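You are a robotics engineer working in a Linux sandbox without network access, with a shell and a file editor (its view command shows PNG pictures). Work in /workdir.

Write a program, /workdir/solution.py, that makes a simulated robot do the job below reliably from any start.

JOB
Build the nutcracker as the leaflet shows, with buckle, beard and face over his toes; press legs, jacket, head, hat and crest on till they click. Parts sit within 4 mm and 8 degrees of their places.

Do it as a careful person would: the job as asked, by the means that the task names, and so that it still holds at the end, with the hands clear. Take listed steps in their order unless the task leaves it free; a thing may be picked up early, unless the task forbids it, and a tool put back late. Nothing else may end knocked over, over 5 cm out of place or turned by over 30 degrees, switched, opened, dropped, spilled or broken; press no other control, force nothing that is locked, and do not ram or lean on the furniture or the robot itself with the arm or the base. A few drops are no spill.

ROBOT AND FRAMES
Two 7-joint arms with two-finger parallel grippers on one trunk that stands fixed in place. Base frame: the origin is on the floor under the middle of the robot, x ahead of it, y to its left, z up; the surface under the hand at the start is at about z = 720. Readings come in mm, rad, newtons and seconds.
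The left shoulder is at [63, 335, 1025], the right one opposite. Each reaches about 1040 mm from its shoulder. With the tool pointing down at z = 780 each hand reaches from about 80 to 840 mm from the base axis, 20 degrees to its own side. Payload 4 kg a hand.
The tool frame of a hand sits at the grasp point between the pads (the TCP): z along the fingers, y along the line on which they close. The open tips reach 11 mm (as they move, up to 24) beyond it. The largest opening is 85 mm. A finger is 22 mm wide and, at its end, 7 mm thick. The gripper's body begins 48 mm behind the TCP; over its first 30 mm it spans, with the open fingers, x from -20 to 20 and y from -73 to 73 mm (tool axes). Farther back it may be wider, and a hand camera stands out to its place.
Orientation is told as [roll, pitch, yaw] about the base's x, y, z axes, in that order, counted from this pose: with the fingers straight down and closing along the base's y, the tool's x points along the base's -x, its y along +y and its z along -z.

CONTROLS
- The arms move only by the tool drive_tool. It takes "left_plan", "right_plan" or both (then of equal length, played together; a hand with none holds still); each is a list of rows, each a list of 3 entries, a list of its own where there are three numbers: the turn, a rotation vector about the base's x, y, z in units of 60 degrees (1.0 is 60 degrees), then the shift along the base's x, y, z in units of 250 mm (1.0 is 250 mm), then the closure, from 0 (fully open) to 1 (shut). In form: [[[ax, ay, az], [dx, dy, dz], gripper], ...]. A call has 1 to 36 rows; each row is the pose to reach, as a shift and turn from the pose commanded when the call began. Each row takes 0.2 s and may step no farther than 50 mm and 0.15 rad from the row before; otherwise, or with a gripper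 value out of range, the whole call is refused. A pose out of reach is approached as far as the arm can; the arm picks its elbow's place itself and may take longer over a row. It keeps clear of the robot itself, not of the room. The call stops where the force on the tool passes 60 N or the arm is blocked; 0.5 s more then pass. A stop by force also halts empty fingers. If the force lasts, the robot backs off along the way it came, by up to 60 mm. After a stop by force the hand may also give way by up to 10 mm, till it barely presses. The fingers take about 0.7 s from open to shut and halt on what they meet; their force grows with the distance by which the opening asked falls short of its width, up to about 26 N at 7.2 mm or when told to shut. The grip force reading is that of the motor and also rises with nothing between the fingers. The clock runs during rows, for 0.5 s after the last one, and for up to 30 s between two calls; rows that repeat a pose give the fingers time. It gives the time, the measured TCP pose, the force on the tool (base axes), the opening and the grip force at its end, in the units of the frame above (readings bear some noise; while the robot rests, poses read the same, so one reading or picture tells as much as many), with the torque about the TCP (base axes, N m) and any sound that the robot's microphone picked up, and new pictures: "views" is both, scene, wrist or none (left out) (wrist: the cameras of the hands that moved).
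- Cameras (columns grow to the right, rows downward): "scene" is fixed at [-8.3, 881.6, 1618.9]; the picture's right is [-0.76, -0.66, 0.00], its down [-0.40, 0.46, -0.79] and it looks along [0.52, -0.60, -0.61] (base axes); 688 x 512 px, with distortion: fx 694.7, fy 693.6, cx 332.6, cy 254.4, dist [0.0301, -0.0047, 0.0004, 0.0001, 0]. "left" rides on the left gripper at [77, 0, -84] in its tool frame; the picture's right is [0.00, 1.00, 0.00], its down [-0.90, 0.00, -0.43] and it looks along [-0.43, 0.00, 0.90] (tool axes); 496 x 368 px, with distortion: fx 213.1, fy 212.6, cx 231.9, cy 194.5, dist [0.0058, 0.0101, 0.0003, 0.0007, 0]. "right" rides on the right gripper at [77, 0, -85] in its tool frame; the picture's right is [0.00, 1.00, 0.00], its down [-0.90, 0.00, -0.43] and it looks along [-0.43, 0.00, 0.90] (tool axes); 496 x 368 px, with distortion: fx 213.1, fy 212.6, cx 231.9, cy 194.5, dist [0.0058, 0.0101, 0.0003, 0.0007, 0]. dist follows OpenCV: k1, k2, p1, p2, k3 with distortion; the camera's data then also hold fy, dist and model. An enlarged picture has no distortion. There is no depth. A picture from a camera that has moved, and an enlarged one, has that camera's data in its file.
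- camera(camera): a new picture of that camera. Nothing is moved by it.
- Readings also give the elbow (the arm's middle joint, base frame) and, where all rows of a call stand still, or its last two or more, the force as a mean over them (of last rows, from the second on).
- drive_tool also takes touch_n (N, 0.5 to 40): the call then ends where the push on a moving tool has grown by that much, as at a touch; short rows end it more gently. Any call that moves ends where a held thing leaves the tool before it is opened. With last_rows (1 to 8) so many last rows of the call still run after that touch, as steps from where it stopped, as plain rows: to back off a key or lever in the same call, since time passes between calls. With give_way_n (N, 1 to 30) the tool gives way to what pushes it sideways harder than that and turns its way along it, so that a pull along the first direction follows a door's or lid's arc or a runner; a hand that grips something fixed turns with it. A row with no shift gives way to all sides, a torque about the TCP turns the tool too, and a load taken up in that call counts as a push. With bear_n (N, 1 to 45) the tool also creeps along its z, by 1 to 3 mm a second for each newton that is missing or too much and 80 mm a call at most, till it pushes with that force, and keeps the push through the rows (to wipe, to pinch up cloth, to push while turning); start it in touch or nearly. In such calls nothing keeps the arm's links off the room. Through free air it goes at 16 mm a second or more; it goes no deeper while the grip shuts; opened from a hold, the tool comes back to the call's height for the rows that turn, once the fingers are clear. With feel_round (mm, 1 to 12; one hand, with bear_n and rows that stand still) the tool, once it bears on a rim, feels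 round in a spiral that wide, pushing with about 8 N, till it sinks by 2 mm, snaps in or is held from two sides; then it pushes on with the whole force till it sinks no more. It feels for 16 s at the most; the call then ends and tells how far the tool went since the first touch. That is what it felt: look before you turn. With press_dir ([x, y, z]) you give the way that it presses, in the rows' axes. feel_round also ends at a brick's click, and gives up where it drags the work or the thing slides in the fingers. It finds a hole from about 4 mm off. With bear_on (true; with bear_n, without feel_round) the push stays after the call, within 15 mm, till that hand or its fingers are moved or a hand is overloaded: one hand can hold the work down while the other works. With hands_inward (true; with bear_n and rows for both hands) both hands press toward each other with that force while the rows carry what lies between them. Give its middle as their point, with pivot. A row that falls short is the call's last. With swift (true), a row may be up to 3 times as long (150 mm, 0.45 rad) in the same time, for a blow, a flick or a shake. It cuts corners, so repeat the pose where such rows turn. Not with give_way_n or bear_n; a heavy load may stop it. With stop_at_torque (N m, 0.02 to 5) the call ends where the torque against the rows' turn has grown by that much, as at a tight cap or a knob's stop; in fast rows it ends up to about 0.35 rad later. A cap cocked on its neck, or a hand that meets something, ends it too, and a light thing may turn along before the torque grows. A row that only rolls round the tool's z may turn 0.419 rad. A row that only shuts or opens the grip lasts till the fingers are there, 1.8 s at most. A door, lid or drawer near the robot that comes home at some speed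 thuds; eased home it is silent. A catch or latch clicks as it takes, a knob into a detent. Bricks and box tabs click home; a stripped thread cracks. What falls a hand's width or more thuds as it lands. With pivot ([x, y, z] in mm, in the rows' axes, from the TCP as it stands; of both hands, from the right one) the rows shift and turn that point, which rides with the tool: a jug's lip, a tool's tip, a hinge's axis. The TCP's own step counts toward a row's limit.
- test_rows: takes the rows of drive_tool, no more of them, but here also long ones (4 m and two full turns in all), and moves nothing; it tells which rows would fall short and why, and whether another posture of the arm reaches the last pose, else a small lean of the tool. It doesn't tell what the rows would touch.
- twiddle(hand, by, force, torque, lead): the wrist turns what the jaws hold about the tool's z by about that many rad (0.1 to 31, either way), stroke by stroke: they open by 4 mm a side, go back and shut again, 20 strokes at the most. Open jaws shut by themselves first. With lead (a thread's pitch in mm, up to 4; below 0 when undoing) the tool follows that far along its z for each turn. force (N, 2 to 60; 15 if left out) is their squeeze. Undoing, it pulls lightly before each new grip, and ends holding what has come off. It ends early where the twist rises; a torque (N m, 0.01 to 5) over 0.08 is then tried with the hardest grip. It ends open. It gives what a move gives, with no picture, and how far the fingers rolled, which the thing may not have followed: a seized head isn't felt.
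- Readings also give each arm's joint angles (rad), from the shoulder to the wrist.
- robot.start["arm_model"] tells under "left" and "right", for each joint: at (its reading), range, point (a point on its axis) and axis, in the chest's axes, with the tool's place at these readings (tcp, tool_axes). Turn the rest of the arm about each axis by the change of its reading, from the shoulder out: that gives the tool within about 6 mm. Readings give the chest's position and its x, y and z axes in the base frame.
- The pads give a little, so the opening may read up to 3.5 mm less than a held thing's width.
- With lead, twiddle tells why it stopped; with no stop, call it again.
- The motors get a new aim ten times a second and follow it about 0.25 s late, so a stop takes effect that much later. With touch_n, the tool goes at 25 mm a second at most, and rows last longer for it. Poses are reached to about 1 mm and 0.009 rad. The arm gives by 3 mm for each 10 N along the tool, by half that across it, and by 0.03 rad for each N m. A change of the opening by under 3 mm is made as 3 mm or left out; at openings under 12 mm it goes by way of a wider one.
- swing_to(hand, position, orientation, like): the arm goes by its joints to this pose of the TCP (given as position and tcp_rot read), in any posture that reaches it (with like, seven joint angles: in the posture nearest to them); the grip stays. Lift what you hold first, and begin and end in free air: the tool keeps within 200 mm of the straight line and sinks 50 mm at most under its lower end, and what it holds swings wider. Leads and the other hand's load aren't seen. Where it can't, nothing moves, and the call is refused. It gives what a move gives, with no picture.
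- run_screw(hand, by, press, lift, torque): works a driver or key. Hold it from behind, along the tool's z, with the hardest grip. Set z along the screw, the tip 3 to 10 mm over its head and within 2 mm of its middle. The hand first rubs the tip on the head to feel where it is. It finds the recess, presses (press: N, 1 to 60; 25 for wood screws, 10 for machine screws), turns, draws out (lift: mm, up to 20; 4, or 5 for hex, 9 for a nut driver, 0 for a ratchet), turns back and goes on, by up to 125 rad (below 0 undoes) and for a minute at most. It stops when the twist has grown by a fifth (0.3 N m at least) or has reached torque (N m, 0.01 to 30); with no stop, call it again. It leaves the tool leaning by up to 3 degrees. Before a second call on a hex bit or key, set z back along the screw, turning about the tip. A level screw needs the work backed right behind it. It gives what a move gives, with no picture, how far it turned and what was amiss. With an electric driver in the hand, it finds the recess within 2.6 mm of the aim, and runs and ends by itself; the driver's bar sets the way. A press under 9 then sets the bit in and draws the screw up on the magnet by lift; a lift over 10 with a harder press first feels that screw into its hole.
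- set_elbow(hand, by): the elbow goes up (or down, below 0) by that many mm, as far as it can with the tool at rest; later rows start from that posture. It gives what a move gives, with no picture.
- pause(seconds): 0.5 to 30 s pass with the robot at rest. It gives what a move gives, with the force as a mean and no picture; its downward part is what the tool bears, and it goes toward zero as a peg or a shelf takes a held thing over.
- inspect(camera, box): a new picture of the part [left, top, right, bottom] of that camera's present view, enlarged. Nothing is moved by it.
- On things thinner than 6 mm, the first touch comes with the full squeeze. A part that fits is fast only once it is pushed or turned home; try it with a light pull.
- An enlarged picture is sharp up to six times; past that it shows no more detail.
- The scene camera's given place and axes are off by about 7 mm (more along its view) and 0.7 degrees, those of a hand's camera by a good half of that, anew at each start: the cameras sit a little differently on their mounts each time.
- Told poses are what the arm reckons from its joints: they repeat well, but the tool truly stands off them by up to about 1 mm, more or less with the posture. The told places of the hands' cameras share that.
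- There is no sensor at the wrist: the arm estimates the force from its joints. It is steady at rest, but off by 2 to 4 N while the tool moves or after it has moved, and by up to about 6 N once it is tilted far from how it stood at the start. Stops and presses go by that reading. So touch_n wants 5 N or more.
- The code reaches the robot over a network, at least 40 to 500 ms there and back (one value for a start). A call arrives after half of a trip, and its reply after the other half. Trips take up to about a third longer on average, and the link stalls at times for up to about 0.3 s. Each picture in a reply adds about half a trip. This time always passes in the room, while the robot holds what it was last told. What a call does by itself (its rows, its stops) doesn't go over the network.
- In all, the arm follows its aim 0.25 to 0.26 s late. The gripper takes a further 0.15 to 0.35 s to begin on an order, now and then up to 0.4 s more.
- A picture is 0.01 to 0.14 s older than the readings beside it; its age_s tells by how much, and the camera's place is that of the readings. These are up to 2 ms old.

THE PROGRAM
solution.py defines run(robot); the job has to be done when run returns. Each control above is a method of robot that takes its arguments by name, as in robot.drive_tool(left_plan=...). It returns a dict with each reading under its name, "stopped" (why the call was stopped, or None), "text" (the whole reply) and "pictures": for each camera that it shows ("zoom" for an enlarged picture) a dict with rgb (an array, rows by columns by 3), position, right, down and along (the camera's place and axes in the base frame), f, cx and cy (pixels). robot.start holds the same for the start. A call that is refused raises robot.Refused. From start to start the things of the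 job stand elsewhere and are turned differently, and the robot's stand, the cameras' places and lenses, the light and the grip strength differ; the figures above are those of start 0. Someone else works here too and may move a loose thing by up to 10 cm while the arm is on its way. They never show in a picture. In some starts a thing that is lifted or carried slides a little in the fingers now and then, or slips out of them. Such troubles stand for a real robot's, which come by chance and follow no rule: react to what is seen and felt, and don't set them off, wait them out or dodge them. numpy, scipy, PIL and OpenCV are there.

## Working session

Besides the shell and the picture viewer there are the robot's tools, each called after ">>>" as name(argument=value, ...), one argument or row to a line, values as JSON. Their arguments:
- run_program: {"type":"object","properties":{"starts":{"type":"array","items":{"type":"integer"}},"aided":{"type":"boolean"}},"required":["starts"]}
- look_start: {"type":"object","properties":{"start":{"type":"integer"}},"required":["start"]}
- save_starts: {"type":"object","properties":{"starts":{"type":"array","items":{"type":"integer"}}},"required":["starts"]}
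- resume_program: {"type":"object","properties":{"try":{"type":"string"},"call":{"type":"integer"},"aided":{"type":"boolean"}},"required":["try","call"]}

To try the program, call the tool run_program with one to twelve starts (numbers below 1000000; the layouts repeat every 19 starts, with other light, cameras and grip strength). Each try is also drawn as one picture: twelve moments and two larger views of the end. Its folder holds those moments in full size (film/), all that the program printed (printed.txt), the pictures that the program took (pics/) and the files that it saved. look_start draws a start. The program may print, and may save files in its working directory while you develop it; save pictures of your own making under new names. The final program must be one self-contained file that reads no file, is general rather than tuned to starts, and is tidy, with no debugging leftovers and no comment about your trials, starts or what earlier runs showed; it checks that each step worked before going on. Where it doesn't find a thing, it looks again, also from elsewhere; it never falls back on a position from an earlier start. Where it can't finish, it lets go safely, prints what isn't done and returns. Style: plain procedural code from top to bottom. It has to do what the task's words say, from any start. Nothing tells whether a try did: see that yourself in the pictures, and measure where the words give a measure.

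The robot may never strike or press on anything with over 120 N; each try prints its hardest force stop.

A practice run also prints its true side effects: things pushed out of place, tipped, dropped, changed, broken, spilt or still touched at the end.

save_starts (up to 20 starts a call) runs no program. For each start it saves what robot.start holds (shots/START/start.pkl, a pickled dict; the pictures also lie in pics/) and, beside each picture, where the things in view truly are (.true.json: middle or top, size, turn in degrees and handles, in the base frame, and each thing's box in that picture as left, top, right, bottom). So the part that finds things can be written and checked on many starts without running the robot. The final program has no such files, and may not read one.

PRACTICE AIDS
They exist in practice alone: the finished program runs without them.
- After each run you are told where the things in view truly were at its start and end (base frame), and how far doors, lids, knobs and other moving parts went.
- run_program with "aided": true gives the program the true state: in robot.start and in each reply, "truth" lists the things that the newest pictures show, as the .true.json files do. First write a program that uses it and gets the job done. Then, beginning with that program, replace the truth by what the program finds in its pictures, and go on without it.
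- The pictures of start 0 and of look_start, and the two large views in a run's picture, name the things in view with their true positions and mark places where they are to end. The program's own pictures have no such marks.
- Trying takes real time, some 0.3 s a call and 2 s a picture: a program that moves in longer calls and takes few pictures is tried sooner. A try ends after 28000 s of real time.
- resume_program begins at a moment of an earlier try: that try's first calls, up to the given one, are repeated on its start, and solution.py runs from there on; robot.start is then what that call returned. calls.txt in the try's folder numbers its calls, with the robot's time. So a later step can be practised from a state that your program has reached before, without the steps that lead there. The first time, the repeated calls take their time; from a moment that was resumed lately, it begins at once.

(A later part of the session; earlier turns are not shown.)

```bash
cd /workdir && cat src/f_steps.py
```

```text
# ---------------------------------------------------------------- the steps of the leaflet

LEG_PLACES = [shift(14.5, 0, 24), shift(-14.5, 0, 24)]
ARM_PLACES = [shift(32.8, 0, 189), shift(-32.8, 0, 189) @ turn('z', 180)]
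STEPS = {       # part: its places on the plinth, what carries it, how far it slides on, whether it clicks
    'leg 1': (LEG_PLACES, ['plinth'], 13, True),
    'leg 2': (LEG_PLACES, ['plinth'], 13, True),
    'skirt': ([shift(0, 0, 92)], ['leg 1', 'leg 2'], 11, False),
    'belt': ([shift(0, 0, 120)], ['skirt'], 23, False),
    'jacket': ([shift(0, 0, 131)], ['skirt', 'belt'], 12, True),
    'arm 1': (ARM_PLACES, ['jacket'], 12.5, False),
    'arm 2': (ARM_PLACES, ['jacket'], 12.5, False),
    'head': ([shift(0, 0, 197)], ['jacket'], 11, True),
    'hat': ([shift(0, 0, 239)], ['head'], 11, True),
    'crest': ([shift(0, 0, 279)], ['hat'], 9, True),
    'staff': ([shift(-47, -28, 6.5)], ['plinth'], 17.5, False),
}


def hover(name):
    """How far above its place a part is held before it goes on."""
    return STEPS[name][2] + (20 if name == 'staff' else 7)


def free_places(name):
    return [place for place in STEPS[name][0] if all(apart(place, taken)[0] > 1 for taken in JOB.placed.values())]


def backed_off(hand, pose, rise=0):
    """The two poses by which the open hand comes to this one or leaves it, the farther first."""
    away = unit(rise * UP - pose[:3, 2])
    return within_reach(hand, shift(65 * away) @ pose), shift(28 * away) @ pose


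def draw_back(hand):
    """Takes the open hand away from a part: back along its fingers, or upward where that leaves more room."""
    now, cloud = tool(hand), obstacles()
    ways = [backed_off(hand, now, rise) for rise in (0, 0.5, 1.5, 10)]
    ways = [np.array([*between(now, near, step=7), *between(near, far, step=19), far]) for far, near in ways]
    drive(hand, max(ways, key=lambda poses: clearance(hand, poses[:6], hand.opening, cloud).clip(max=6).sum().round()))


def let_go(hand, rest):
    """Opens the fingers, leaving the part at this pose."""
    JOB.poses[hand.load], hand.load = rest, None
    fingers(hand, opening_for(hand.width))
    draw_back(hand)


def find_again(hand, name, left_at):
    """Waits for a part to come to rest, then looks where it had been, and all over if it isn't there."""
    JOB.fallen.add(name)
    JOB.reply = JOB.robot.pause(seconds=2)
    if apart(left_at, JOB.poses[name])[0] > 150 or not look_at_part(hand, name, True):
        JOB.poses[name] = shift(*left_at[:2, 3], JOB.table)
        search_for(name)


def lose(hand):
    """Finds a part that has slipped out: on the figure if it fell over its place, or else on the table."""
    name, hand.load = hand.load, None
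    print(f'The {name} slipped out of the {hand.name} hand.')
    JOB.fallen.add(name)
    picked_up, left_at = JOB.poses[name], tool(hand) @ hand.hold
    draw_back(hand)
    for place in free_places(name):
        place = JOB.poses['plinth'] @ place
        if norm((left_at - place)[:2, 3]) < 45 and look_on_figure(hand, name, place):
            return
    JOB.poses[name] = picked_up
    fingers(hand, 85)
    find_again(hand, name, left_at)


def take(name, move):
    """Grips the part and lifts it. Returns early, to have the move planned anew, where things aren't as planned."""
    hand, model = move.hand, model_of(name)
    middle = shift(model.middle * UP)
    grip, planned = move.grip, move.start
    grasp, JOB.poses[name] = planned @ grip, planned
    hand.opening = opening_for(move.width)
    if faceless(name, apply(grip, hand.mount[:3, 3])) and stand_to_see(hand, name, planned, [(0, -1, 1.2)]):
        if not look_at_part(hand, name, True):
            return search_for(name)
    far, near = backed_off(hand, grasp)
    if not travel(hand, far, then=[near, grasp, shift(28 * UP) @ grasp]):
        return JOB.shunned.append((hand, grasp))
    if not look_at_part(hand, name, True):
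        JOB.fallen.add(name)
        return search_for(name)
    moved, swung = apart(JOB.poses[name] @ middle, planned @ middle)
    grasp = JOB.poses[name] @ grip
    if moved > 8 or swung > 8 or np.isinf(tightness(hand, grasp, move.width, obstacles(name)) + effort(hand, grasp)):
        return
    seen, near = JOB.poses[name], backed_off(hand, grasp)[1]
    if (drive(hand, [*between(tool(hand), near, step=5), *between(near, grasp, step=4), grasp], touch_n=10)
            and look_at_part(hand, name, False) and apart(JOB.poses[name] @ middle, seen @ middle)[0] < 3):
        settle(hand, JOB.poses[name] @ grip)
        if move.width - 7 < fingers(hand, 0) < move.width + 4:
            return lift(hand, name, grip, move.lean)
        fingers(hand, opening_for(move.width))
    JOB.shunned.append((hand, grasp))
    drive(hand, [*between(tool(hand), near, step=10), *between(near, far), far])


def lift(hand, name, grip, lean):
    hand.load, hand.width, hand.shifts = name, float(reading(hand, 'finger_gap')), 0
    hand.hold = inverse(tool(hand)) @ JOB.poses[name]
    hand.hold[1, 3] = inverse(grip)[1, 3] + (hand.hold[1, :3] - inverse(grip)[1, :3]) @ -grip[:3, 3]
    slide(hand, shift(28 * UP) @ tool(hand), step=6)
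    if not look_at_load(hand, lean) and not still_held(hand):
        lose(hand)


def holds_steady(hand):
    """Measures the held part anew. Tells whether it sits about as before; puts it aside if it can't be made out or
    keeps shifting."""
    before = hand.hold
    if look_at_load(hand):
        steady = max(apart(hand.hold, before)) < 4
        hand.shifts += not steady
        if steady or hand.shifts < 6:
            return steady
    start_over(hand)
    return False


def lower(hand, rest):
    """Lowers the held part till it touches, and leaves it there."""
    touch_down(hand, shift(-1.5 * UP) @ rest @ inverse(hand.hold))
    if still_held(hand):
        let_go(hand, rest)


def put_aside(hand):
    """Lays the held part on a free spot, turned as it is or else on its side. Tells whether the hand is rid of it."""
    name, held = hand.load, tool(hand) @ hand.hold
    model, cloud = model_of(name), obstacles(name)
    rests = [shift(-np.r_[apply(held, model.middle)[:2], apply(held, model.corners)[:, 2].min()]) @ held][name == 'staff':]
    rests += lying(kind_of(name), roll_of(DOWN @ hand.hold))[:1]
    for gap, rest, yaw, spot in product((0, 15), rests, (0, 45, -45, 90, -90, 135, -135, 180), free_spots(name, cloud)):
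        rest = shift(spot + gap * UP) @ turn('z', yaw) @ rest
        pose = rest @ inverse(hand.hold)
        if (hand.load and effort(hand, pose) + tightness(hand, shift(3 * UP) @ pose, hand.width, cloud) < 9
                and travel(hand, shift(40 * UP) @ pose, then=[pose])):
            lower(hand, rest)
    return hand.load is None


def start_over(hand):
    """Puts the held part aside and finds it there, so that it can be taken anew. Tells whether it did."""
    name = hand.load
    if not still_held(hand) or not put_aside(hand):
        return False
    left_at = JOB.poses[name]
    under = shift(*apply(left_at, model_of(name).middle * UP)[:2], JOB.table)
    rests = [turned_like(left_at, pose, ALIKE.get(kind_of(name), 360)) for pose in resting_poses(name)]
    JOB.poses[name] = under @ min(rests, key=lambda pose: norm(((pose - left_at)[:3, :3] * [1, 1, 3]).ravel()))
    find_again(hand, name, left_at)
    return True


def set_down(hand, rest):
    """Puts the held part down on the table, to be taken anew."""
    pose = rest @ inverse(hand.hold)
    if not travel(hand, shift(25 * UP) @ pose, then=[pose]):
        JOB.shunned.append((hand, pose))
    elif holds_steady(hand):
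        slide(hand, shift(10 * UP) @ rest @ inverse(hand.hold))
        lower(hand, rest)


def lookout(hand, above, carriers):
    """A pose near this one above the carriers from which the camera sees their top well."""
    points = np.vstack([apply(JOB.poses[name], model_of(name).skin[::10]) for name in carriers])
    target = above @ hand.hold
    points = points[np.argsort(norm(points - target[:3, 3]))[:80]]
    aside = unit(above[:3, 0] * [1, 1, 0] + 1e-3 * above[:3, 2])
    poses = [within_reach(hand, shift(up * UP - across * aside) @ above @ shift(0, 0, -back))
             for up in (18, 40, 65, 90) for across in (0, 35, 70) for back in (0, 50)]
    rooms = clearance(hand, np.array(poses), hand.width, obstacles(hand.load), True)
    costs = []
    for pose, room in zip(poses, rooms):
        hand.lens.pose = pose @ hand.mount
        eye = hand.lens.pose[:3, 3]
        others = [name for name in JOB.poses if name != hand.load]
        covered = hidden(blockers(hand, pose, points.mean(0), 30, others), points, eye) | ~in_picture(hand.lens, points)
        steep = unit(eye - points.mean(0))[2]
        costs.append(3 * covered.mean() + norm(eye - points.mean(0)) / 250 - steep + apart(pose, above)[0] / 400
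                     + 1.5 * near_edge(pose @ hand.hold)
                     + 10 * (room < (1 if pose is poses[0] else 12)) + 10 * (not in_reach(posture(hand, pose))))
    return poses[np.argmin(costs)] if min(costs) < 9 else above


def measure_figure(hand, place, carriers):
    """Measures the figure, then the parts that carry this place. Gives the place's pose, or None if they have gone."""
    plinth, whole = JOB.poses['plinth'], with_riders('plinth', JOB.placed)
    part = merged([(model_of(name), JOB.placed.get(name, np.eye(4))) for name in carriers])
    view = snap(hand, apply(plinth, part.corners), 25, without=['plinth', *JOB.placed])
    fit = simplest_fit(whole, view, None, ([plinth], (9, 9, 0), (4, 4, 0.7, 0.15, 0.15, 1)),
                       ([plinth @ turn('z', yaw) for yaw in (0, -3, 3, -6, 6)], (9, 9, 0), (4, 4, 0.7, 0.15, 0.15, 2)))
    if fit.quality < LIKELY:
        return None
    set_pose('plinth', shift(0, 0, JOB.table - fit.pose[2, 3]) @ fit.pose)
    view.blockers = blockers(hand, tool(hand), apply(fit.pose, part.middle), 40, carriers)
    return refine(part, fit.pose, view, np.eye(3), np.array([0.7, 0.7, 0.4, 0.3, 0.3, 1]), 1.2) @ place


def find_tip(hand, top):
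    """Rests the staff on the plinth beside its hole, to learn just where its tip is under the fingers."""
    sides = np.array([tool(hand) @ shift(0, side, 0) for side in (8, -8)])
    rooms = [clearance(hand, shift(-down * UP) @ sides, hand.width, obstacles('staff')) for down in (0, 20)]
    slide(hand, sides[np.minimum(*rooms).argmax()])
    touch_down(hand, shift(-32 * UP) @ tool(hand))
    held = tool(hand) @ hand.hold
    foot = look_at_tip(hand, np.r_[held[:2, 3], top])
    lean = np.cross(held[:3, 2], unit(apply(held, 80 * UP) - foot))
    hand.hold = inverse(tool(hand)) @ frame(spin(lean) @ held[:3, :3], foot)
    slide(hand, shift(5 * UP) @ tool(hand))


def work_in(hand, name, seat, grope):
    """Lowers the held part till the hand is at the seat. Tells whether it went in.

    Where it catches on the rim it is wiggled, and with grope also lifted and set down a little off to each side.
    """
    depth = STEPS[name][2]
    mouth = apply(hand.hold, np.array([-13.3, 0, -12]) if kind_of(name) == 'arm' else np.zeros(3))
    circle = [np.array([np.cos(a), np.sin(a), 0]) for a in np.arange(1, 13) * np.pi / 3]

    def to_go():
        return tool(hand)[2, 3] - seat[2, 3]

    def caught():
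        return to_go() > min(depth - 4, 8) and not JOB.clicked

    JOB.clicked = False
    for aside in [np.zeros(3), *circle[:6 * grope]]:
        if aside.any():
            slide(hand, shift(4 * UP) @ tool(hand))
        settle(hand, shift((depth + 4) * UP + 2.2 * aside) @ seat, mouth)
        touch_down(hand, shift(-(to_go() + 1) * UP) @ tool(hand))
        if name == 'staff' and to_go() > depth - 3:
            press(hand, 9, [tool(hand)] * 2, feel_round=4)
        if to_go() > 2 and not (aside.any() and caught()):
            start = tool(hand)
            press(hand, 9, [shift(1.5 * way) @ about(apply(start, mouth), turn('z', 4 * np.sin(i * np.pi / 6))) @ start
                            for i, way in enumerate(circle, 1)] + [start] * 2)
        if not caught() or not still_held(hand):
            break
    went_in = not caught()
    for force in (22, 32) if STEPS[name][3] and went_in and still_held(hand) else ():
        if not JOB.clicked and to_go() > -4:
            press(hand, force, [tool(hand)] * 8)
    return went_in


def put_on(hand, name, place, grope):
    """Takes the held part over its place, slides it on, presses it home and lets go. Gives 'on', 'blocked' or None."""
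    _, carriers, depth, _ = STEPS[name]
    target = JOB.poses['plinth'] @ place
    rise = shift(hover(name) * UP + 4 * (kind_of(name) == 'arm') * target[:3, 0])
    seat = target @ inverse(hand.hold)
    if not travel(hand, lookout(hand, rise @ seat, carriers), then=[rise @ seat, seat]):
        return JOB.shunned.append((hand, seat))
    if not holds_steady(hand):
        return None
    target = measure_figure(hand, place, carriers)
    if target is None:
        JOB.shunned.append((hand, seat))
        return search_for('plinth')
    seat = target @ inverse(hand.hold)
    if not travel(hand, rise @ seat, then=[seat]):
        return JOB.shunned.append((hand, seat))
    if not holds_steady(hand):
        return None
    if name == 'staff':
        find_tip(hand, target[2, 3] + depth)
    seat = target @ inverse(hand.hold)
    went_in = work_in(hand, name, seat, grope)
    if not still_held(hand):
        return None
    if not went_in:
        slide(hand, shift(hover(name) * UP) @ seat, step=6)
        return 'blocked'
    let_go(hand, target)
    return 'on'


def put_finger(name, spot, tilts, stroke=np.zeros(3), beside=False):
    """Lowers shut fingers to this spot on or beside a part, with room for the stroke. Gives the hand that got there."""
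    poses = np.array([shift(spot) @ turn('z', heading) @ turn('y', -tilt) @ turn('z', roll) @ DOWN @ shift(0, 0, -tip(0))
                      for heading, tilt in [(0, 0), *product((-90, -45, 0, 45, 90), tilts)] for roll in range(0, 360, 15)])
    leaning = (1 + poses[:, 2, 2]) / (1 - np.cos(np.radians(max(tilts))))
    clouds, options = [obstacles(None if beside else name), obstacles(name), obstacles(name)], []
    for hand in HANDS.values():
        costs = effort(hand, poses) + 2 * leaning
        for share, cloud in zip((0, 0.5, 1), clouds):
            left = costs < 9
            costs[left] += 9 * ramp(clearance(hand, shift(share * stroke) @ poses[left], 0, cloud), 5, 0.5) ** 2
        options += [(cost, hand, pose) for cost, pose in zip(costs, poses) if cost < 9]
    for _, hand, pose in sorted(options, key=lambda option: option[0])[:6]:
        fingers(hand, 0)
        if travel(hand, shift(15 * UP) @ pose, then=[pose, shift(stroke) @ pose]):
            touch_down(hand, pose if beside else shift(-5 * UP) @ pose)
            return hand


def lift_finger(hand):
    slide(hand, within_reach(hand, shift(35 * UP) @ tool(hand)), step=10)


def nudges(name):
    """Strokes that take a part toward the open, the best first: from beside it, or failing that from its top."""
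    points = apply(JOB.poses[name], model_of(name).skin)
    centre, cloud, solids, options = points.mean(0), obstacles(name), solids_besides(name), []
    top = np.r_[centre[:2], points[norm((points - centre)[:, :2]) < 8, 2].max()]
    low = np.r_[centre[:2], min(centre[2], points[:, 2].min() + 14)]
    for heading in range(0, 360, 15):
        way, side = turn('z', heading)[:3, :2].T
        rear = np.min((points - centre) @ way, where=np.abs((points - centre) @ side) < 11, initial=0)
        before, after = [cloud.tree.query(spot + np.outer((15, 60, 120), UP))[0].mean()
                         - 2 * max(0, 610 - spot[0]) - 0.7 * max(0, spot[0] - 750) for spot in (centre, centre + 45 * way)]
        rubbing = max(inside(solids, points[::5] + far * way + 2 * UP).mean() for far in (15, 30, 45))
        gain = after - before - 100 * rubbing
        if gain > 0 and rubbing < 0.1:
            options += [(gain + 50, low + (rear - 15) * way, 55 * way, True), (gain, top - 3 * way, 45 * way, False)]
    return [option[1:] for option in sorted(options, key=lambda option: -option[0])]


def nudge_clear(name):
    """Pushes a part that no grip reaches out of its corner, and finds it again. Tells whether it did."""
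    for spot, stroke, beside in nudges(name):
        if hand := put_finger(name, spot, (20, 40), stroke, beside):
            rows = between(tool(hand), shift(stroke) @ tool(hand), step=4)
            if beside:
                drive(hand, rows, touch_n=10)
            else:
                press(hand, 7, rows)
            lift_finger(hand)
            JOB.poses[name] = shift(0.8 * stroke) @ JOB.poses[name]
            draw_back(hand)
            find_again(hand, name, JOB.poses[name])
            return True
    return False


def push_down(name, force):
    """Presses on the top of a part with shut fingers. Gives the hand that did."""
    spot = apply(JOB.poses[name], np.array([-8 * (kind_of(name) == 'arm'), 0, model_of(name).corners[:, 2].max()]))
    if hand := put_finger(name, spot, (10, 20)):
        press(hand, force, [tool(hand)] * 8)
        lift_finger(hand)
        fingers(hand, 85)
    return hand


def make_sure(hand, name, place):
    """Looks at a part that has been let go, and presses on it till it is home. Tells whether it is."""
    clicks, wanted = STEPS[name][3], JOB.poses['plinth'] @ place
    for force in (25, 35, 45, 0) if clicks else (10, 15, 0):
        seen = look_at_place(hand, name, wanted)
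        JOB.poses[name] = seen.pose if seen else wanted
        if not seen or not force or name in ('belt', 'staff') or (JOB.clicked if clicks else seen.high < 1.8):
            break
        hand = push_down(name, force) or hand
    right = bool(seen) and seen.right
    if clicks and JOB.clicked != right:
        print(f'The {name} has clicked on but seems out of place.' if JOB.clicked else f'The {name} gave no click.')
    return right or (clicks and JOB.clicked)


def fit_part(name):
    """Takes the part to its place, by as many moves and tries as that needs."""
    options = [(place, copy) for place in free_places(name) for copy in turned_copies(name, place)]
    JOB.shunned, JOB.cramped, blocks, pushes, searches, rests = [], False, 0, 0, 0, 0
    for _ in range(40):
        hand = next((hand for hand in HANDS.values() if hand.load), None)
        if hand and not still_held(hand):
            lose(hand)
            continue
        move = plan(name, [JOB.poses['plinth'] @ copy for _, copy in options], hand)
        cornered = hand is None and (move is None or len(JOB.shunned) > 3) and (JOB.cramped or name in JOB.fallen)
        if cornered and pushes < 6 and nudge_clear(name):
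            JOB.shunned, JOB.cramped, pushes = [], False, pushes + 1
        elif move is None:
            if JOB.cramped and hand and start_over(hand):
                JOB.cramped = False
            elif JOB.shunned or not JOB.cramped:
                JOB.shunned, JOB.cramped = [], True
            elif hand is None and searches < 2:
                search_for(name)
                searches += 1
            else:
                raise GiveUp(f'no grip takes the {name} to its place')
        elif hand is None:
            take(name, move)
        elif move.goal is None:
            set_down(hand, move.end)
            rests += hand.load is None
            JOB.cramped |= rests > 2
        else:
            place, copy = options[move.goal]
            outcome = put_on(hand, name, copy, name != 'staff' and blocks > (name == 'skirt'))
            place = place @ turn('y', HANG * (kind_of(name) == 'arm'))
            blocks += outcome == 'blocked'
            if outcome == 'blocked' and name == 'skirt':
                hand.hold = hand.hold @ turn('z', 90)       # its two holes can't be seen from above
            if outcome == 'blocked' and blocks % 3 == 0:
                start_over(hand)
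            if outcome == 'on' and make_sure(hand, name, place):
                JOB.placed[name] = place
                JOB.poses[name] = JOB.poses['plinth'] @ place
                return
    raise GiveUp(f'the {name} would not go on')


def get_bearings():
    survey(['leaflet', 'board', 'plinth'])
    JOB.table = np.mean([calibrate(hand) for hand in list(HANDS.values())[::-1]])
    survey(['leaflet', 'board', *LOOSE])
    JOB.top = table_top()


def look_over():
    """The parts that a last look doesn't find in their places; the crest stands for all that is under it."""
    hands = sorted(HANDS.values(), key=lambda hand: norm(reading(hand, 'position') - JOB.poses['plinth'][:3, 3]))
    return [name for name in ('crest', 'arm 1', 'arm 2')
            if not any((seen := look_at_place(hand, name, JOB.poses[name])) and seen.right for hand in hands)]


def run(robot):
    begin(robot)
    try:
        get_bearings()
        for name in STEPS:
            fit_part(name)
        amiss = look_over()
        print(f'All parts are on, but these seem out of place: {", ".join(amiss)}.' if amiss else 'The nutcracker is built.')
    except (GiveUp, robot.Refused) as reason:
        print(f'Stopped: {reason}. Not done: {", ".join(name for name in STEPS if name not in JOB.placed) or "the last look"}.')
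    for hand in sorted(HANDS.values(), key=lambda hand: hand.load is None):
        try:
            if hand.load and still_held(hand) and not put_aside(hand):
                print(f'There is no safe place to leave the {hand.load}.')
            park(hand)
        except (GiveUp, robot.Refused) as reason:
            print(f'Stopped: {reason}.')
```

```bash
cd /workdir && sed -n '1,60p;155,384p' src/c_arm.py
```

```text
# ---------------------------------------------------------------- what the program knows

JOB = Bag()
HANDS = {}
DOWN = frame(np.diag([-1.0, 1.0, -1.0]))
UPPER_ARM, FOREARM, WRIST_TO_TCP = 420.8, 314.4, 309.5


class GiveUp(Exception):
    pass


def begin(robot):
    vars(JOB).update(robot=robot, reply=robot.start, table=720.0, poses={}, placed={}, shunned=[], grips={}, top=None,
                     fallen=set(), cramped=False, clicked=False)
    for name, side in (('left', 1), ('right', -1)):
        picture = robot.start['pictures'][name]
        hand = HANDS[name] = Bag(name=name, side=side, shoulder=np.array([61, 333 * side, 1025.0]), opening=85.0,
                                 eye_error=np.eye(4), doubt=6, gain=np.array([1.04, 1, 0.95]), load=None, hold=None)
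        hand.lens = view_of(picture, hand.eye_error, hand.gain)
        hand.mount = inverse(tool(hand)) @ hand.lens.told


def kind_of(name):
    return name.split()[0]


def model_of(name):
    return MODELS[kind_of(name)]


def reading(hand, what):
    return np.array(JOB.reply[f'{hand.name}_{what}'], float)


def tool(hand):
    return frame(Rot.from_euler('xyz', reading(hand, 'tcp_rot')).as_matrix(), reading(hand, 'position')) @ DOWN


def riders_of(name):
    """The parts that sit on the plinth or still on the board, with their places there."""
    if name != 'board':
        return JOB.placed if name == 'plinth' else {}
    return {part: seat for part, seat in ON_BOARD.items()
            if part not in JOB.poses or apart(JOB.poses[part], JOB.poses['board'] @ seat)[0] < 15}


def set_pose(name, pose):
    """Notes where a thing is; what sits on it goes with it."""
    riders = riders_of(name)
    JOB.poses[name] = pose if name in STEPS else levelled(pose)
    JOB.poses.update({part: JOB.poses[name] @ place for part, place in riders.items()})


# ---------------------------------------------------------------- reach and clearance

def tip(gap):
    """How far the finger tips stand beyond the TCP at this opening."""
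    failures = sum((np.sum(poses[..., :3, :3] * pose[:3, :3], (-1, -2)) > 2.8) & (norm(poses[..., :3, 3] - pose[:3, 3]) < 45)
                   for shunned_hand, pose in JOB.shunned if shunned_hand is hand)
    fair = in_reach(arm) & (raised < 733) & (poses[..., 2, 2] < 0.2) & (hand.side * arm.wrist[..., 1] > -180)
    return np.where(fair & (failures < 3), cost + 2 * failures, np.inf)


def near_edge(poses):
    """How near the table's front edge a part is at these poses, where it could fall to the floor."""
    return 2 * ramp(poses[..., 0, 3], 650, 450)


def clearance(hand, poses, gap, cloud, loaded=False):
    """The least room around the hand, its forearm and, if loaded, what it holds."""
    boxes = hand_boxes(gap)
    room = np.minimum(box_distance(poses, boxes, cloud.points), above_table(poses, boxes))
    if loaded:
        room = np.minimum(room, box_distance(poses @ hand.hold, load_boxes(hand.load), cloud.points, mirror=False))
        corners = apply(hand.hold, model_of(hand.load).corners)
        room = np.minimum(room, (poses[:, 2, :3] @ corners.T).min(1) + poses[:, 2, 3] - JOB.table)
    arm = posture(hand, poses)
    sideways = norm(arm.lift)[:, None] * arm.hinge
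    elbows = np.array([arm.hub + arm.lift * np.cos(a) + sideways * np.sin(a) for a in (-0.9, 0, 0.9)])
    spots = np.array([arm.wrist + (elbows - arm.wrist) * share for share in (0.2, 0.45, 0.7, 1)])
    return np.minimum(room, cloud.tree.query(spots, distance_upper_bound=100)[0].min((0, 1)) - 55)


# ---------------------------------------------------------------- moving

def between(start, end, turns=0, step=20, angle=0.12):
    """Poses from after start up to end: a straight shift, the shortest swing and a roll with extra whole turns."""
    axis = np.cross(start[:3, 2], end[:3, 2])
    swing = unit(axis) * np.arctan2(norm(axis), start[:3, 2] @ end[:3, 2])
    roll = rotvec((spin(swing) @ start[:3, :3]).T @ end[:3, :3])[2] + 2 * np.pi * turns
    way = end[:3, 3] - start[:3, 3]
    count = int(np.ceil(max(norm(way) / step, np.hypot(norm(swing), roll) / angle, 1)))
    shares = np.arange(1, count + 1)[:, None] / count
    poses = np.tile(np.eye(4), (count, 1, 1))
    poses[:, :3, :3] = spin(shares * swing) @ start[:3, :3] @ spin(shares * roll * UP)
    poses[:, :3, 3] = start[:3, 3] + shares * way
    return poses


def rows_of(hand, start, poses):
    """The poses as rows; a turn goes on counting past half a circle."""
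    rows, before = [], np.zeros(3)
    for pose in poses:
        short = rotvec(pose[:3, :3] @ start[:3, :3].T)
        before = min(short, short - 2 * np.pi * unit(short), key=lambda vector: norm(vector - before))
        rows.append([(before / np.radians(60)).tolist(), ((pose[:3, 3] - start[:3, 3]) / 250).tolist(),
                     float(np.clip(1 - hand.opening / 85, 0, 1))])
    return {f'{hand.name}_plan': rows}


def drive(hand, poses, **options):
    """Plays the poses as rows. Tells whether all were reached with no stop."""
    start, poses = tool(hand), list(poses)
    while poses:
        count = next((i for i, pose in enumerate(poses) if i == 36 or apart(start, pose)[1] > 150), len(poses))
        JOB.reply = JOB.robot.drive_tool(**rows_of(hand, start, poses[:count]), **options)
        JOB.clicked |= 'snap' in JOB.reply['text']
        if JOB.reply['stopped'] or 'as far as the arm can' in JOB.reply['text']:
            return False
        start, poses = poses[count - 1], poses[count:]
    return True


def slide(hand, pose, step=20, **options):
    """A short straight move."""
    return drive(hand, [*between(tool(hand), pose, step=step, angle=0.08), pose], **options)


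def settle(hand, pose, point=np.zeros(3)):
    """Nudges the hand until this point of the tool frame stands where the pose has it."""
    for share in (1, 0.7, 0.7, 0.7):
        now = tool(hand)
        miss = apply(pose, point) - apply(now, point)
        if apart(now, pose)[1] > 0.8:
            slide(hand, pose)
        elif norm(miss * [1, 1, 0.5]) > 0.8:
            slide(hand, shift(miss * share) @ now)


def ease_off(hand):
    """Takes back the push that stays after a touch or a press, with which the next move would plunge."""
    height = tool(hand)[2, 3]
    for _ in range(5):
        push = reading(hand, 'force')[2] - hand.idle_force
        if push > 2 and tool(hand)[2, 3] < height + 0.8:
            slide(hand, shift(0.62 * push * UP) @ tool(hand))


def touch_down(hand, pose):
    """Goes slowly from free air down to this pose, or till the hand meets something."""
    hand.idle_force = reading(hand, 'force')[2]
    slide(hand, pose, step=2.5, touch_n=7.5)
    ease_off(hand)


def press(hand, force, rows, **options):
    drive(hand, rows, bear_n=force, press_dir=[0, 0, -1], **options)
    ease_off(hand)


def fingers(hand, opening):
    hand.opening = opening
    drive(hand, [tool(hand)])
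    return float(reading(hand, 'finger_gap'))


def reachable(hand, poses):
    """Asks the robot whether the arm can follow these poses from where it stands."""
    picked = np.unique(np.linspace(0, len(poses) - 1, min(len(poses), 36)).round().astype(int))
    try:
        return 'every row is in reach' in JOB.robot.test_rows(**rows_of(hand, tool(hand), np.array(poses)[picked]))['text']
    except JOB.robot.Refused:
        return False


def ways_out(hand, pose, room, margin, wanted):
    """About so many chains of straight moves from this pose into the open, with no less room on the way than there."""
    home = unit((hand.shoulder - pose[:3, 3]) * [1, 1, 0])
    usual = [UP, UP + 0.5 * home, -pose[:3, 2], UP + 1.5 * home, 0.2 * UP + home]
    around = [apply(turn('z', heading), home) + rise * UP for heading in range(0, 360, 30) for rise in (0.1, 1)]
    chain, reached, roots = [pose], [], []
    found = [chain] if room(pose[None])[0] >= margin else []
    for _ in range(5):
        least = min(room(chain[-1][None])[0] - 1, margin)
        for directions in (usual, around):
            for direction in unit(np.array(directions)):
                poses = np.array([shift(direction * far) @ chain[-1] for far in np.r_[7, 15:330:15]])
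                rooms = np.full(len(poses), -np.inf)
                for part in np.split(np.arange(len(poses)), [2, 8]):
                    rooms[part] = np.where(in_reach(posture(hand, poses[part])), room(poses[part]), -np.inf)
                    if rooms[part].min() < least:
                        break
                good = np.cumprod(rooms >= least) > 0
                found += [chain + [out] for out in poses[good & (rooms >= margin)][::3]]
                reached += [(chain + [out], spare) for out, spare in zip(poses[good], rooms[good])]
            if len(found) >= wanted:
                return found
        if not reached:
            break
        roots.append(chain[-1][:3, 3])
        chain = max(reached, key=lambda end: 20 * min(end[1], margin) + norm(end[0][-1][:3, 3] - roots).min())[0]
    return found


def routes(hand, goal):
    """Yields clear routes to the goal, the shortest first: the poses out of the start's surroundings, the extra
    turns on the way across, and the poses into the goal's."""
    start, cloud = tool(hand), obstacles(hand.load)
    gap = max(hand.opening, reading(hand, 'finger_gap'))
    joints = reading(hand, 'joint angles')
    rolled = hand.side * (joints[6] + joints[4])

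    def room(poses):
        return clearance(hand, poses, gap, cloud, hand.load is not None)

    def length(chains):
        poses = np.array(chains[0] + chains[1])
        return norm(np.diff(poses[:, :3, 3], axis=0)).sum() + (300 * near_edge(poses @ hand.hold).max() if hand.load else 0)

    if room(goal[None])[0] < -2.5:
        return
    twists = [np.unwrap(np.r_[rolled, posture(hand, between(start, goal, turns)).twist])[-1] for turns in (0, -1, 1)]
    roll = np.clip(posture(hand, goal).roll, -1.6, 1.6)
    windings = sorted((abs(twist - roll) - 0.5 * (turns == 0), turns) for twist, turns in zip(twists, (0, -1, 1)))
    for margin, wanted in ((22, 8), (10, 8), (8, 150)):
        outs, ins = [ways_out(hand, pose, room, margin, wanted) for pose in (start, goal)]
        pairs = sorted(product(outs[::1 + len(outs) // 80], [chain[::-1] for chain in ins[::1 + len(ins) // 80]]), key=length)
        for _, turns in windings[:2]:
            given = 0
            for out, into in pairs[:20] + pairs[20::1 + len(pairs) // (100 + wanted)]:
                poses = between(out[-1], into[0], turns)
                if (in_reach(posture(hand, poses)).all() and room(poses[2::5]).min(initial=40) >= margin
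                        and room(poses).min() >= margin):
                    yield out, turns, into
                    given += 1
                    if given == 2:
                        break


def along(stops, step, angle, turns=0):
    """Poses that lead through the stops, with a halt at each."""
    return [pose for start, end in zip(stops, stops[1:]) if turns or max(apart(start, end)) > 0.01
            for pose in [*between(start, end, turns, step, angle), end]]


def travel(hand, goal, then=()):
    """Goes to the goal by a clear route, provided that the arm can go on from there through the poses in then."""
    other = HANDS['left' if hand.name == 'right' else 'right']
    mine, theirs = [other.side * np.r_[pose[1, 3], posture(hand, pose).wrist[1]] for pose in (goal, tool(other))]
    if theirs.min() - mine.max() < 400 and apart(tool(other), park_pose(other))[0] > 30:
        park(other)
    for out, turns, into in routes(hand, goal):
        across = [out[-1], into[0]]
        if reachable(hand, along(out, 40, 0.2) + along(across, 40, 0.2, turns) + along(into, 40, 0.2) + [goal, *then]):
            speed = (45, 0.14) if hand.load else (75, 0.3)
            poses = along(out, 30, 0.12) + along(across, *speed, turns) + along(into, 30, 0.12)
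            return drive(hand, poses + [goal], swift=hand.load is None)
    return False


def park_pose(hand):
    return shift(430, 600 * hand.side, 1000) @ turn('y', -5) @ turn('z', 180) @ DOWN


def tangled(hand):
    """Whether the arm has wound itself into a posture that hems it in."""
    joints = reading(hand, 'joint angles')
    return abs(joints[0]) > 2 or joints[1] < 0 or abs(joints[2]) > 1.8 or abs(joints[4]) > 2 or joints[5] < 0


def park(hand):
    """Takes the hand out of the other's way, and untangles its arm."""
    pose = park_pose(hand)
    if travel(hand, pose) and not tangled(hand):
        return
    if apart(tool(hand), pose)[0] > 100 and not travel(hand, frame(tool(hand)[:3, :3], pose[:3, 3])):
        raise GiveUp(f'the {hand.name} arm finds no way back')
    angles = Rot.from_matrix((pose @ DOWN)[:3, :3]).as_euler('xyz')
    with suppress(JOB.robot.Refused):
        JOB.reply = JOB.robot.swing_to(hand=hand.name, position=pose[:3, 3].tolist(), orientation=angles.tolist(),
                                       like=[-0.7, 0.3, 0, 1.7, 0, 1.1, 0.7])


def within_reach(hand, pose):
    """The pose, drawn toward the shoulder as far as the arm needs."""
    arm = posture(hand, pose)
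    return shift(unit((hand.shoulder - arm.wrist) * [1, 1, 0]) * max(0, arm.stretch - 720) * 1.15) @ pose
```

```bash
cd /workdir && sed -n '150,514p' src/d_look.py
```

```text
    """Of the poses in which the part looks the same in this view, the one turned least from the old one."""
    pose, shows = faced(pose, view, reach) if name == 'head' else (buckled(pose, view) if name == 'belt' else pose, False)
    blind = not shows and faceless(name, apply(inverse(old), view.pose[:3, 3]))
    return turned_like(old, pose, 1 if blind else ALIKE.get(kind_of(name), 360))


def about(point, rotation):
    return shift(point) @ rotation @ shift(-point)


def rest_slack(name):
    lean = {'arm': 2.5, 'staff': 1.5 if name in riders_of('board') else 0.3, 'leg': 0.6}.get(kind_of(name), 0.3)
    return 5, 5, 1.0 if lean > 1 else 0.3, lean, lean, 8


def patches(name, view):
    """Pixels at which the thing's telltale colour stands out on the table, the strongest first."""
    colour, size = TELLTALE[kind_of(name)]
    pixels = np.float32(np.dstack(np.meshgrid(*map(np.arange, view.size))))
    ground = at_height(view, pixels, JOB.table + 20)
    weight = np.float32((np.abs(ground[..., :2] - [735, 50]) < [255, 750]).all(-1))
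    for other, pose in sorted(JOB.poses.items(), key=lambda item: item[0] != 'board'):
        if other not in (name, 'plinth') and all(other != hand.load for hand in HANDS.values()):
            outline, local = project(view, apply(pose, model_of(other).corners))
            if local[:, 2].min() > 20:
                hull = cv2.convexHull(np.int32(outline.round()))
                fade = (0.4 if colour in ('gold', 'skin') else 1) if other == 'board' else 0
                cv2.fillConvexPoly(weight, hull, fade)
                cv2.polylines(weight, [hull], True, fade, 5)
    spread = size / pixel_size(view, at_height(view, view.centre, JOB.table))
    like = view.like[..., COLOURS.index(colour)] * (ramp(view.rgb.max(2), 70, 170) if colour in ('gold', 'skin') else 1)
    strength = cv2.GaussianBlur(like * weight, (0, 0), spread) - cv2.GaussianBlur(like * (weight > 0), (0, 0), 3 * spread)
    peaks = np.argwhere((strength == maximum_filter(strength, int(4 * spread) + 3)) & (strength > 0.03))
    return np.float64(sorted(peaks, key=lambda peak: -strength[tuple(peak)])).reshape(-1, 2)[:6, ::-1]


def leads(name, model, view):
    """The poses of the thing that best agree with a wide picture, each with its rough score."""
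    rests = resting_poses(name)
    if kind_of(name) not in TELLTALE:
        spots = np.array([[750, y, JOB.table] for y in range(-600, 601, 200)])
        return [best_shifts(model, view, [shift(spot) @ pose for pose in rests], (200, 110, 0), 10)[0]
                for spot in spots[in_picture(view, spots)]]
    colour, size = TELLTALE[kind_of(name)]
    rests = rests[::1 + len(rests) // 150]
    marks = [apply(pose, model_of(name).skin[model_of(name).colour == COLOURS.index(colour)].mean(0)) for pose in rests]
    found = []
    for pixel in patches(name, view):
        floor = support(name, at_height(view, pixel, JOB.table + 30))
        guesses = [shift(at_height(view, pixel, floor + mark[2]) - mark) @ pose for pose, mark in zip(rests, marks)]
        found.append(best_shifts(model, view, guesses, (10 + size, 10 + size, 0), 2 + size / 10)[0])
    return found


def find_leaflet(views):
    """Looks for the front of the leaflet's foot, a long bright outline on the table. Tells whether it stands out."""
    ground = np.mgrid[500:1000:3, -700:700:3, :1].T[0] + JOB.table * UP
    rises = np.zeros((3, *ground.shape[:2]))
    for view in views:
        shade = np.log(sample(view.rgb, project(view, ground)[0]).max(-1) + 10)
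        by_y, by_x = np.gradient(np.where(in_picture(view, ground), shade, np.nan))
        rises = np.fmax(rises, ramp(np.array([by_x, by_y, -by_y]), 0.02, 0.12))
    rises = [cv2.blur(cv2.dilate(rise, np.ones((2, 2))), (3, 3)) for rise in rises]
    rims = [np.linspace(*ends) for ends in (((-210, 0, 0), (210, 0, 0), 140), ((210, 0, 0), (210, 70, 0), 35),
                                            ((-210, 0, 0), (-210, 70, 0), 35))]
    options = []
    for yaw in range(-120, -59):
        met = 0
        for rise, rim in zip(rises, rims):
            kernel = np.zeros((151, 151))
            np.add.at(kernel, tuple(np.int32(apply(turn('z', yaw), rim) / 3 + 75.5).T[1::-1]), 1 / 210)
            met = met + cv2.filter2D(rise, -1, kernel, borderType=cv2.BORDER_CONSTANT)
        options.append((met.max(), yaw, met.argmax()))
    met, yaw, index = max(options)
    if met > 0.7:
        set_pose('leaflet', shift(ground.reshape(-1, 3)[index]) @ turn('z', yaw))
    return met > 0.7


def find(name, overviews):
    """Looks closely at the best leads in these (hand, picture) pairs. Tells whether the thing is there."""
    if name == 'leaflet':
        return find_leaflet([view for _, view in overviews])
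    riders = riders_of(name)
    model, rests = with_riders(name, riders), resting_poses(name)
    ranked = sorted(((score, pose, hand) for hand, view in overviews for pose, score in leads(name, model, view)),
                    key=lambda lead: -lead[0])
    if name in riders_of('board'):
        ranked = [(2, JOB.poses[name], hand) for hand, view in overviews if in_picture(view, JOB.poses[name][:3, 3])] + ranked
    best, size = Bag(quality=0), model_of(name).radius
    for score, pose, hand in ranked[:4]:
        if best.quality > SURE and score < 0.9 * ranked[0][0]:
            break
        view = snap(hand, apply(pose, model.corners), 15 + size / 5, without=[name, *riders])
        hub = model_of(name).middle * UP
        under = shift(*apply(pose, hub)[:2], support(name, apply(pose, hub)))
        guesses = [pose] + [under @ rest for rest in rests if size < 100]
        slack = np.maximum(rest_slack(name) if size < 100 else (10, 10, 2, 0.3, 0.3, 8), hand.doubt * np.eye(6)[2])
        fit = locate(model, view, guesses, (8 + size / 10, 8 + size / 10, 0), 1 + size / 40, slack, tries=6)
        fit = or_leaning(name, view, fit)
        fit.pose = faced(fit.pose, view)[0] if name == 'head' else fit.pose
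        fit.quality *= in_sight(view, model, fit.pose) * (not mistaken(name, fit.pose))
        best = max(best, fit, key=lambda option: option.quality)
    if best.quality > LIKELY:
        set_pose(name, best.pose)
    return best.quality > LIKELY


def with_riders(name, riders):
    """One model of a thing and all that sits on it."""
    return merged([(model_of(name), np.eye(4))] + [(model_of(rider), place) for rider, place in riders.items()])


def overview(hand, y, x=575, tilt=28):
    """A wide picture of the table from above its near edge, or None where the hand can't get there."""
    pose = shift(x, y, 1025) @ turn('y', -tilt) @ turn('z', 180) @ DOWN
    if hand.load is None:
        hand.opening = 85
    if clearance(hand, pose[None], 85, obstacles(hand.load), hand.load is not None)[0] > 15 and travel(hand, pose):
        return snap(hand)


def search_for(name):
    """Looks for the thing all over the table, from one place after another."""
    last = JOB.poses.get(name, np.eye(4))[1, 3]
    stands = [(hand, y * hand.side, x, tilt) for hand in HANDS.values()
              for y, x, tilt in ((300, 575, 28), (80, 540, 30), (440, 650, 28), (200, 650, 18))]
    for hand, y, x, tilt in sorted(stands, key=lambda stand: abs(stand[1] - last) + 2 * stand[2] + 300 * bool(stand[0].load)):
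        view = overview(hand, y, x, tilt)
        if view and name in riders_of('board'):
            find('board', [(hand, view)])
        if view and find(name, [(hand, view)]):
            return
    raise GiveUp(f'the {name} is nowhere to be seen')


def balance(hand, view):
    """Takes the camera's colour cast from the grey of the table."""
    spots = np.mgrid[580:900:8, -500:600:8, :1].reshape(3, -1).T + JOB.table * UP
    colours = sample(view.rgb, project(view, spots[in_picture(view, spots)])[0])
    grey = colours[(np.ptp(colours, axis=1) < 0.3 * colours.max(1)) & (colours.max(1) > 30)]
    hand.gain = np.median(grey / grey.mean(1, keepdims=True), axis=0) ** 0.85
    view.like = likeness(view.rgb / hand.gain)


def survey(names):
    views = [(hand, overview(hand, 300 * hand.side)) for hand in HANDS.values()]
    views = [(hand, view) for hand, view in views if view]
    for hand, view in views:
        balance(hand, view)
    for name in names:
        if not find(name, views):
            search_for(name)
            return survey(names[names.index(name) + 1:])


def viewpoints(hand, point, distance):
    """Tool poses whose camera has the point at this distance, clear of the fingers."""
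    out = point - hand.shoulder
    outward = np.degrees(np.arctan2(out[1], out[0]))
    spot = apply(hand.mount, distance * unit(np.array([0, -0.12, 1])))
    return np.array([shift(point) @ turn('z', outward + side) @ turn('y', -tilt) @ turn('z', roll) @ DOWN @ shift(-spot)
                     for side, tilt in [(0, 0), (0, 20), (0, 40), (-50, 25), (50, 25), (-30, 45), (30, 45)]
                     for roll in range(0, 360, 20)])


def solve_eye(hand, shots, marks):
    """Fits the camera's true seat on the hand, and the plinth's place, to where its marks were seen."""
    start = JOB.poses['plinth']

    def unpack(x):
        return frame(spin(x[3:6] / 500), x[:3]), start @ frame(spin(x[9] / 100 * UP), x[6:9])

    def misses(x):
        eye_error, plinth = unpack(x)
        out = [x[:6] / 5, [plinth[2, 3] - JOB.table]]
        for view, pixels in shots:
            view.pose = view.told @ eye_error
            seen, local = project(view, apply(plinth, marks))
            out.append(((seen - pixels) * local[:, 2:] / view.f / 0.3).ravel())
        return np.concatenate(out)

    result = least_squares(misses, np.zeros(10), loss='soft_l1')
    hand.eye_error, plinth = unpack(result.x)
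    set_pose('plinth', plinth)
    return np.abs(result.fun[7:]).mean() * 0.3


def calibrate(hand):
    """Measures how the camera truly sits on the hand, from pictures of the plinth taken from different sides."""
    model = MODELS['plinth']
    marks = np.array([[x, y, 23] for x in (-65, 65) for y in (-47, 47)] + [[0, 0, 36]])
    shots, tried = [], []
    for distance in (250, 200, 260, 190, 230, 210, 250, 200, 240, 220, 200, 250):
        plinth = JOB.poses['plinth']
        centre = apply(plinth, 24 * UP)
        poses = viewpoints(hand, centre, distance)
        looks = unit(centre - (poses @ hand.mount)[:, :3, 3])
        cost = effort(hand, poses) + 4 * ramp(-looks[:, 2], 0.8, 0.6)
        for earlier, look in tried:
            cost += 2 * ramp(np.sum(poses[:, :3, :3] * earlier[:3, :3], (1, 2)), 1.5, 3) + ramp(looks @ look, 0.75, 1)
        cost += 0.2 * ramp(np.sum(poses[:, :3, :3] * tool(hand)[:3, :3], (1, 2)), 3, -1)
        cost[(clearance(hand, poses, 85, obstacles()) < 30) | (above_table(poses, hand_boxes(85)) < 100)] = np.inf
        best = cost.argmin()
        tried.append((poses[best], looks[best]))
        if np.isinf(cost[best]) or not travel(hand, poses[best]):
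            continue
        view = snap(hand, apply(plinth, model.corners), 16, without=['plinth'])
        guesses = [plinth @ turn('z', yaw) for yaw in (0, -4, 4, 180)]
        fit = locate(model, view, guesses, (15, 15, 9), 3, (10, 10, 10, 2, 2, 5), np.eye(3))
        if fit.quality < LIKELY:
            search_for('plinth')
            shots = []
            continue
        if apart(fit.pose, plinth)[1] > 90:
            set_pose('plinth', guesses[-1])
            shots = []
        pose = refine(model, fit.pose, view, np.eye(3), np.array([10, 10, 10, 3, 3, 3]), 1)
        shots.append((view, project(view, apply(pose, marks))[0]))
        if solve_eye(hand, shots, marks) > 0.7:
            shots = shots[-1:]
            solve_eye(hand, shots, marks)
        if len(shots) == 5:
            hand.doubt = 0
            return JOB.poses['plinth'][2, 3]
    raise GiveUp(f'the {hand.name} camera could not be measured in')


def stand_to_see(hand, name, pose, sides):
    """Takes the camera to where it sees a part at this pose from about one of these sides. Tells whether it got there."""
    middle = model_of(name).middle
    poses = viewpoints(hand, apply(pose, middle), 170 + 1.2 * model_of(name).radius)
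    eyes = unit(apply(inverse(pose), (poses @ hand.mount)[:, :3, 3]) - middle)
    astray = norm(eyes[:, None] - unit(np.array(sides, float))).min(1)
    cost = effort(hand, poses) + 3 * astray + 0.3 * ramp(np.sum(poses[:, :3, :3] * tool(hand)[:3, :3], (1, 2)), 3, -1)
    cost[(clearance(hand, poses, hand.opening, obstacles()) < 25) | (astray > 0.9)] = np.inf
    return any(np.isfinite(cost[i]) and travel(hand, poses[i]) for i in np.argsort(cost)[:6])


def simplest_fit(model, view, axes, *trials):
    """Of several searches, each given as (guesses, span, slack), the first that explains the picture about as well as any."""
    best = Bag(quality=-1)
    for guesses, span, slack in trials:
        if best.quality < 0.86:
            fit = locate(model, view, guesses, span, 1.5, slack, axes, keep=len(trials[0][0]))
            best = fit if fit.quality > best.quality + 0.06 else best
    return best


def look_at_board(hand):
    model, old = MODELS['board'], JOB.poses['board']
    view = snap(hand, apply(old, model.corners), 15, without=['board'])
    guesses = [old @ turn('z', yaw) for yaw in (0, -3, 3)]
    fit = locate(model, view, guesses, (12, 12, 0), 1.5, (6, 6, 0.3, 0.15, 0.15, 3), keep=3)
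    if fit.quality > LIKELY:
        set_pose('board', fit.pose)


def look_at_part(hand, name, thorough):
    """Measures a resting part from where the hand stands. Tells whether it is about where it was thought to be.

    The thin staff tells little of how far off it is, so the board is measured in its stead while it stands there.
    """
    model, old = model_of(name), JOB.poses[name]
    socketed = name == 'staff' and name in riders_of('board')
    if socketed and thorough:
        look_at_board(hand)
    middle = apply(old, model.middle * UP)
    span = 12 if thorough else 6
    view = snap(hand, apply(old, model.corners), span + 3, without=[name])
    guesses = [about(middle, turn('z', yaw)) @ old for yaw in (0, -6, 6)]
    fit = locate(model, view, guesses, (span, span, 0), 1.5, rest_slack(name))
    if thorough and (name in LOOSE + ['belt'] or old[2, 2] < 0.7 or fit.quality < SURE):
        under = shift(middle[0], middle[1], support(name, middle))
        others = [under @ pose for pose in resting_poses(name) if (pose[2, 2] > 0.7) == (old[2, 2] > 0.7) or fit.quality < SURE]
        fit = or_leaning(name, view, locate(model, view, guesses + others, (span, span, 0), 2, rest_slack(name), tries=6))
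    if fit.quality < LIKELY or mistaken(name, fit.pose) or (thorough and in_sight(view, model, fit.pose) < 0.2):
        return False
    JOB.poses[name] = nearest_alike(name, JOB.poses[name] if socketed and fit.pose[2, 2] > 0.7 else fit.pose, old, view)
    return True


def look_on_figure(hand, name, place):
    """Tells whether a part that fell over this place has stayed there, in it or on top of what carries it."""
    model, depth = model_of(name), STEPS[name][2]
    JOB.poses[name] = shift(depth * UP) @ place
    stand_to_see(hand, name, place, [(0.7, -1, 1.5), (-0.7, -1, 1.5)])
    view = snap(hand, apply(place, model.corners), 30, without=[name])
    halfway = shift(depth / 2 * UP) @ place
    guesses = [halfway] + [shift(halfway[:3, 3]) @ pose for pose in resting_poses(name)]
    fit = locate(model, view, guesses, (18, 18, depth / 2 + 2), 2.5, (5, 5, 3, 5, 5, 8), np.eye(3), tries=6)
    fit = or_leaning(name, view, fit, place[2, 3])
    JOB.poses[name] = nearest_alike(name, fit.pose, place, view)
    return fit.quality * in_sight(view, model, fit.pose) > LIKELY + 0.05 and not mistaken(name, fit.pose)


def look_at_load(hand, lean=0):
    """Measures how the part sits in the fingers. Tells whether it could be made out there.

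    It may be as it was, or have slid down or swung about the pads, or have shifted in any way. The staff would look
    the same after that, so it is left to the touch.
    """
    if hand.load == 'staff' or not still_held(hand):
        return still_held(hand)
    name, now = hand.load, tool(hand)
    model, old, axes = model_of(name), now @ hand.hold, now[:3, :3]
    view = snap(hand, apply(old, model.corners), 12, without=[name])
    pads = now @ shift(0, 0, tip(reading(hand, 'finger_gap')) - 12)
    sinking = unit(axes[:, 1] * axes[2, 1] - UP)

    def swung(axis, degrees):
        return pads @ turn(axis, degrees) @ inverse(pads)

    steady = [swung('x', -lean * share) @ old for share in ((1, 0.8, 0.55, 0.3, 0) if lean else (0,))]
    slid = [shift(far * sinking) @ swung('y', swing) @ pose for pose in steady[::2]
            for far in (0, 2, 4, 6, 8, 11, 14, 18, -3, -6) for swing in sorted(range(-32, 33, 4), key=abs)]
    shifted = [swung('y', swing) @ swung(axis, degrees) @ old for swing in range(-40, 41, 10)
               for axis in 'xz' for degrees in (-20, -10, 0, 10, 20)]
    shifted += [old @ turn('z', roll) for roll in (-20, -12, -6, 6, 12, 20)]
    slack = (1, 0.7, 1, 2, 2, 1) if lean else (0.5, 0.5, 0.4, 0.5, 0.4, 0.7)
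    best = simplest_fit(model, view, axes, (steady, (0, 0, 0), slack),
                        (slid, (0, 0, 0), (1, 0.7, 1.2, 2 if lean else 1, 2.5, 1)), (shifted, (12, 3, 12), (4, 2, 4, 5, 6, 5)))
    if best.quality > LIKELY:
        hand.hold = inverse(now) @ nearest_alike(name, best.pose, old, view, 24)
    return best.quality > LIKELY


def look_at_tip(hand, expected):
    """Where the tip of the held staff rests on the plinth, looked for in front of and behind the expected point."""
    away = unit((expected - apply(tool(hand), hand.mount[:3, 3])) * [1, 1, 0])
    axes = np.c_[away, np.cross(UP, away), UP]
    feet = [expected + far * away for far in range(-24, 25, 8)]
    view = snap(hand, np.vstack([feet, feet + 12 * UP]), 7)
    view.blockers = []
    fit = max((locate(TIP, view, [frame(axes, foot)], (4, 1.5, 0), 0.5, (2, 1, 0.01, 0.1, 0.1, 0.1), axes, keep=0) for foot in feet),
              key=lambda option: option.quality)
    return fit.pose[:3, 3] if fit.quality > 0.8 else expected


def look_at_place(hand, name, wanted):
    """Measures a part that has been put on, from elsewhere too if it seems amiss. Gives its pose, how much too high
    it is and whether it is near enough to the wanted pose; None if it isn't seen there."""
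    model, hangs, miss = model_of(name), kind_of(name) == 'arm', None
    sides = [(0.4, 1, 0.7), (0.4, -1, 0.7), (1, 0, 0.7)] if hangs else [(0.7, -1, 0.9), (-0.7, -1, 0.9)]
    middle = shift(0, 0, min(model.middle[2], 40))
    JOB.poses[name] = wanted
    for look in range(3):
        if look or hangs:
            stand_to_see(hand, name, wanted, sides)
        view = snap(hand, apply(wanted, model.corners), 12, without=[name])
        fit = simplest_fit(model, view, np.eye(3), ([wanted], (0, 0, 0), (1.2, 1.2, 1.2, 1, 1, 2)),
                           ([shift(4 * UP) @ wanted], (4.5, 4.5, 7.5), (3, 3, 2, 2, 2, 4)))
        if fit.quality > LIKELY:
            pose = nearest_alike(name, fit.pose, wanted, view)
            off, askew = apart(pose @ middle, wanted @ middle)
            miss = Bag(pose=pose, high=(pose @ middle - wanted @ middle)[2, 3],
                       right=off < (9 if name == 'staff' else 3.5) and askew < 7)
            if miss.right:
                break
        JOB.shunned.append((hand, tool(hand)))
    return miss


def still_held(hand):
    return reading(hand, 'finger_gap') > 4
```

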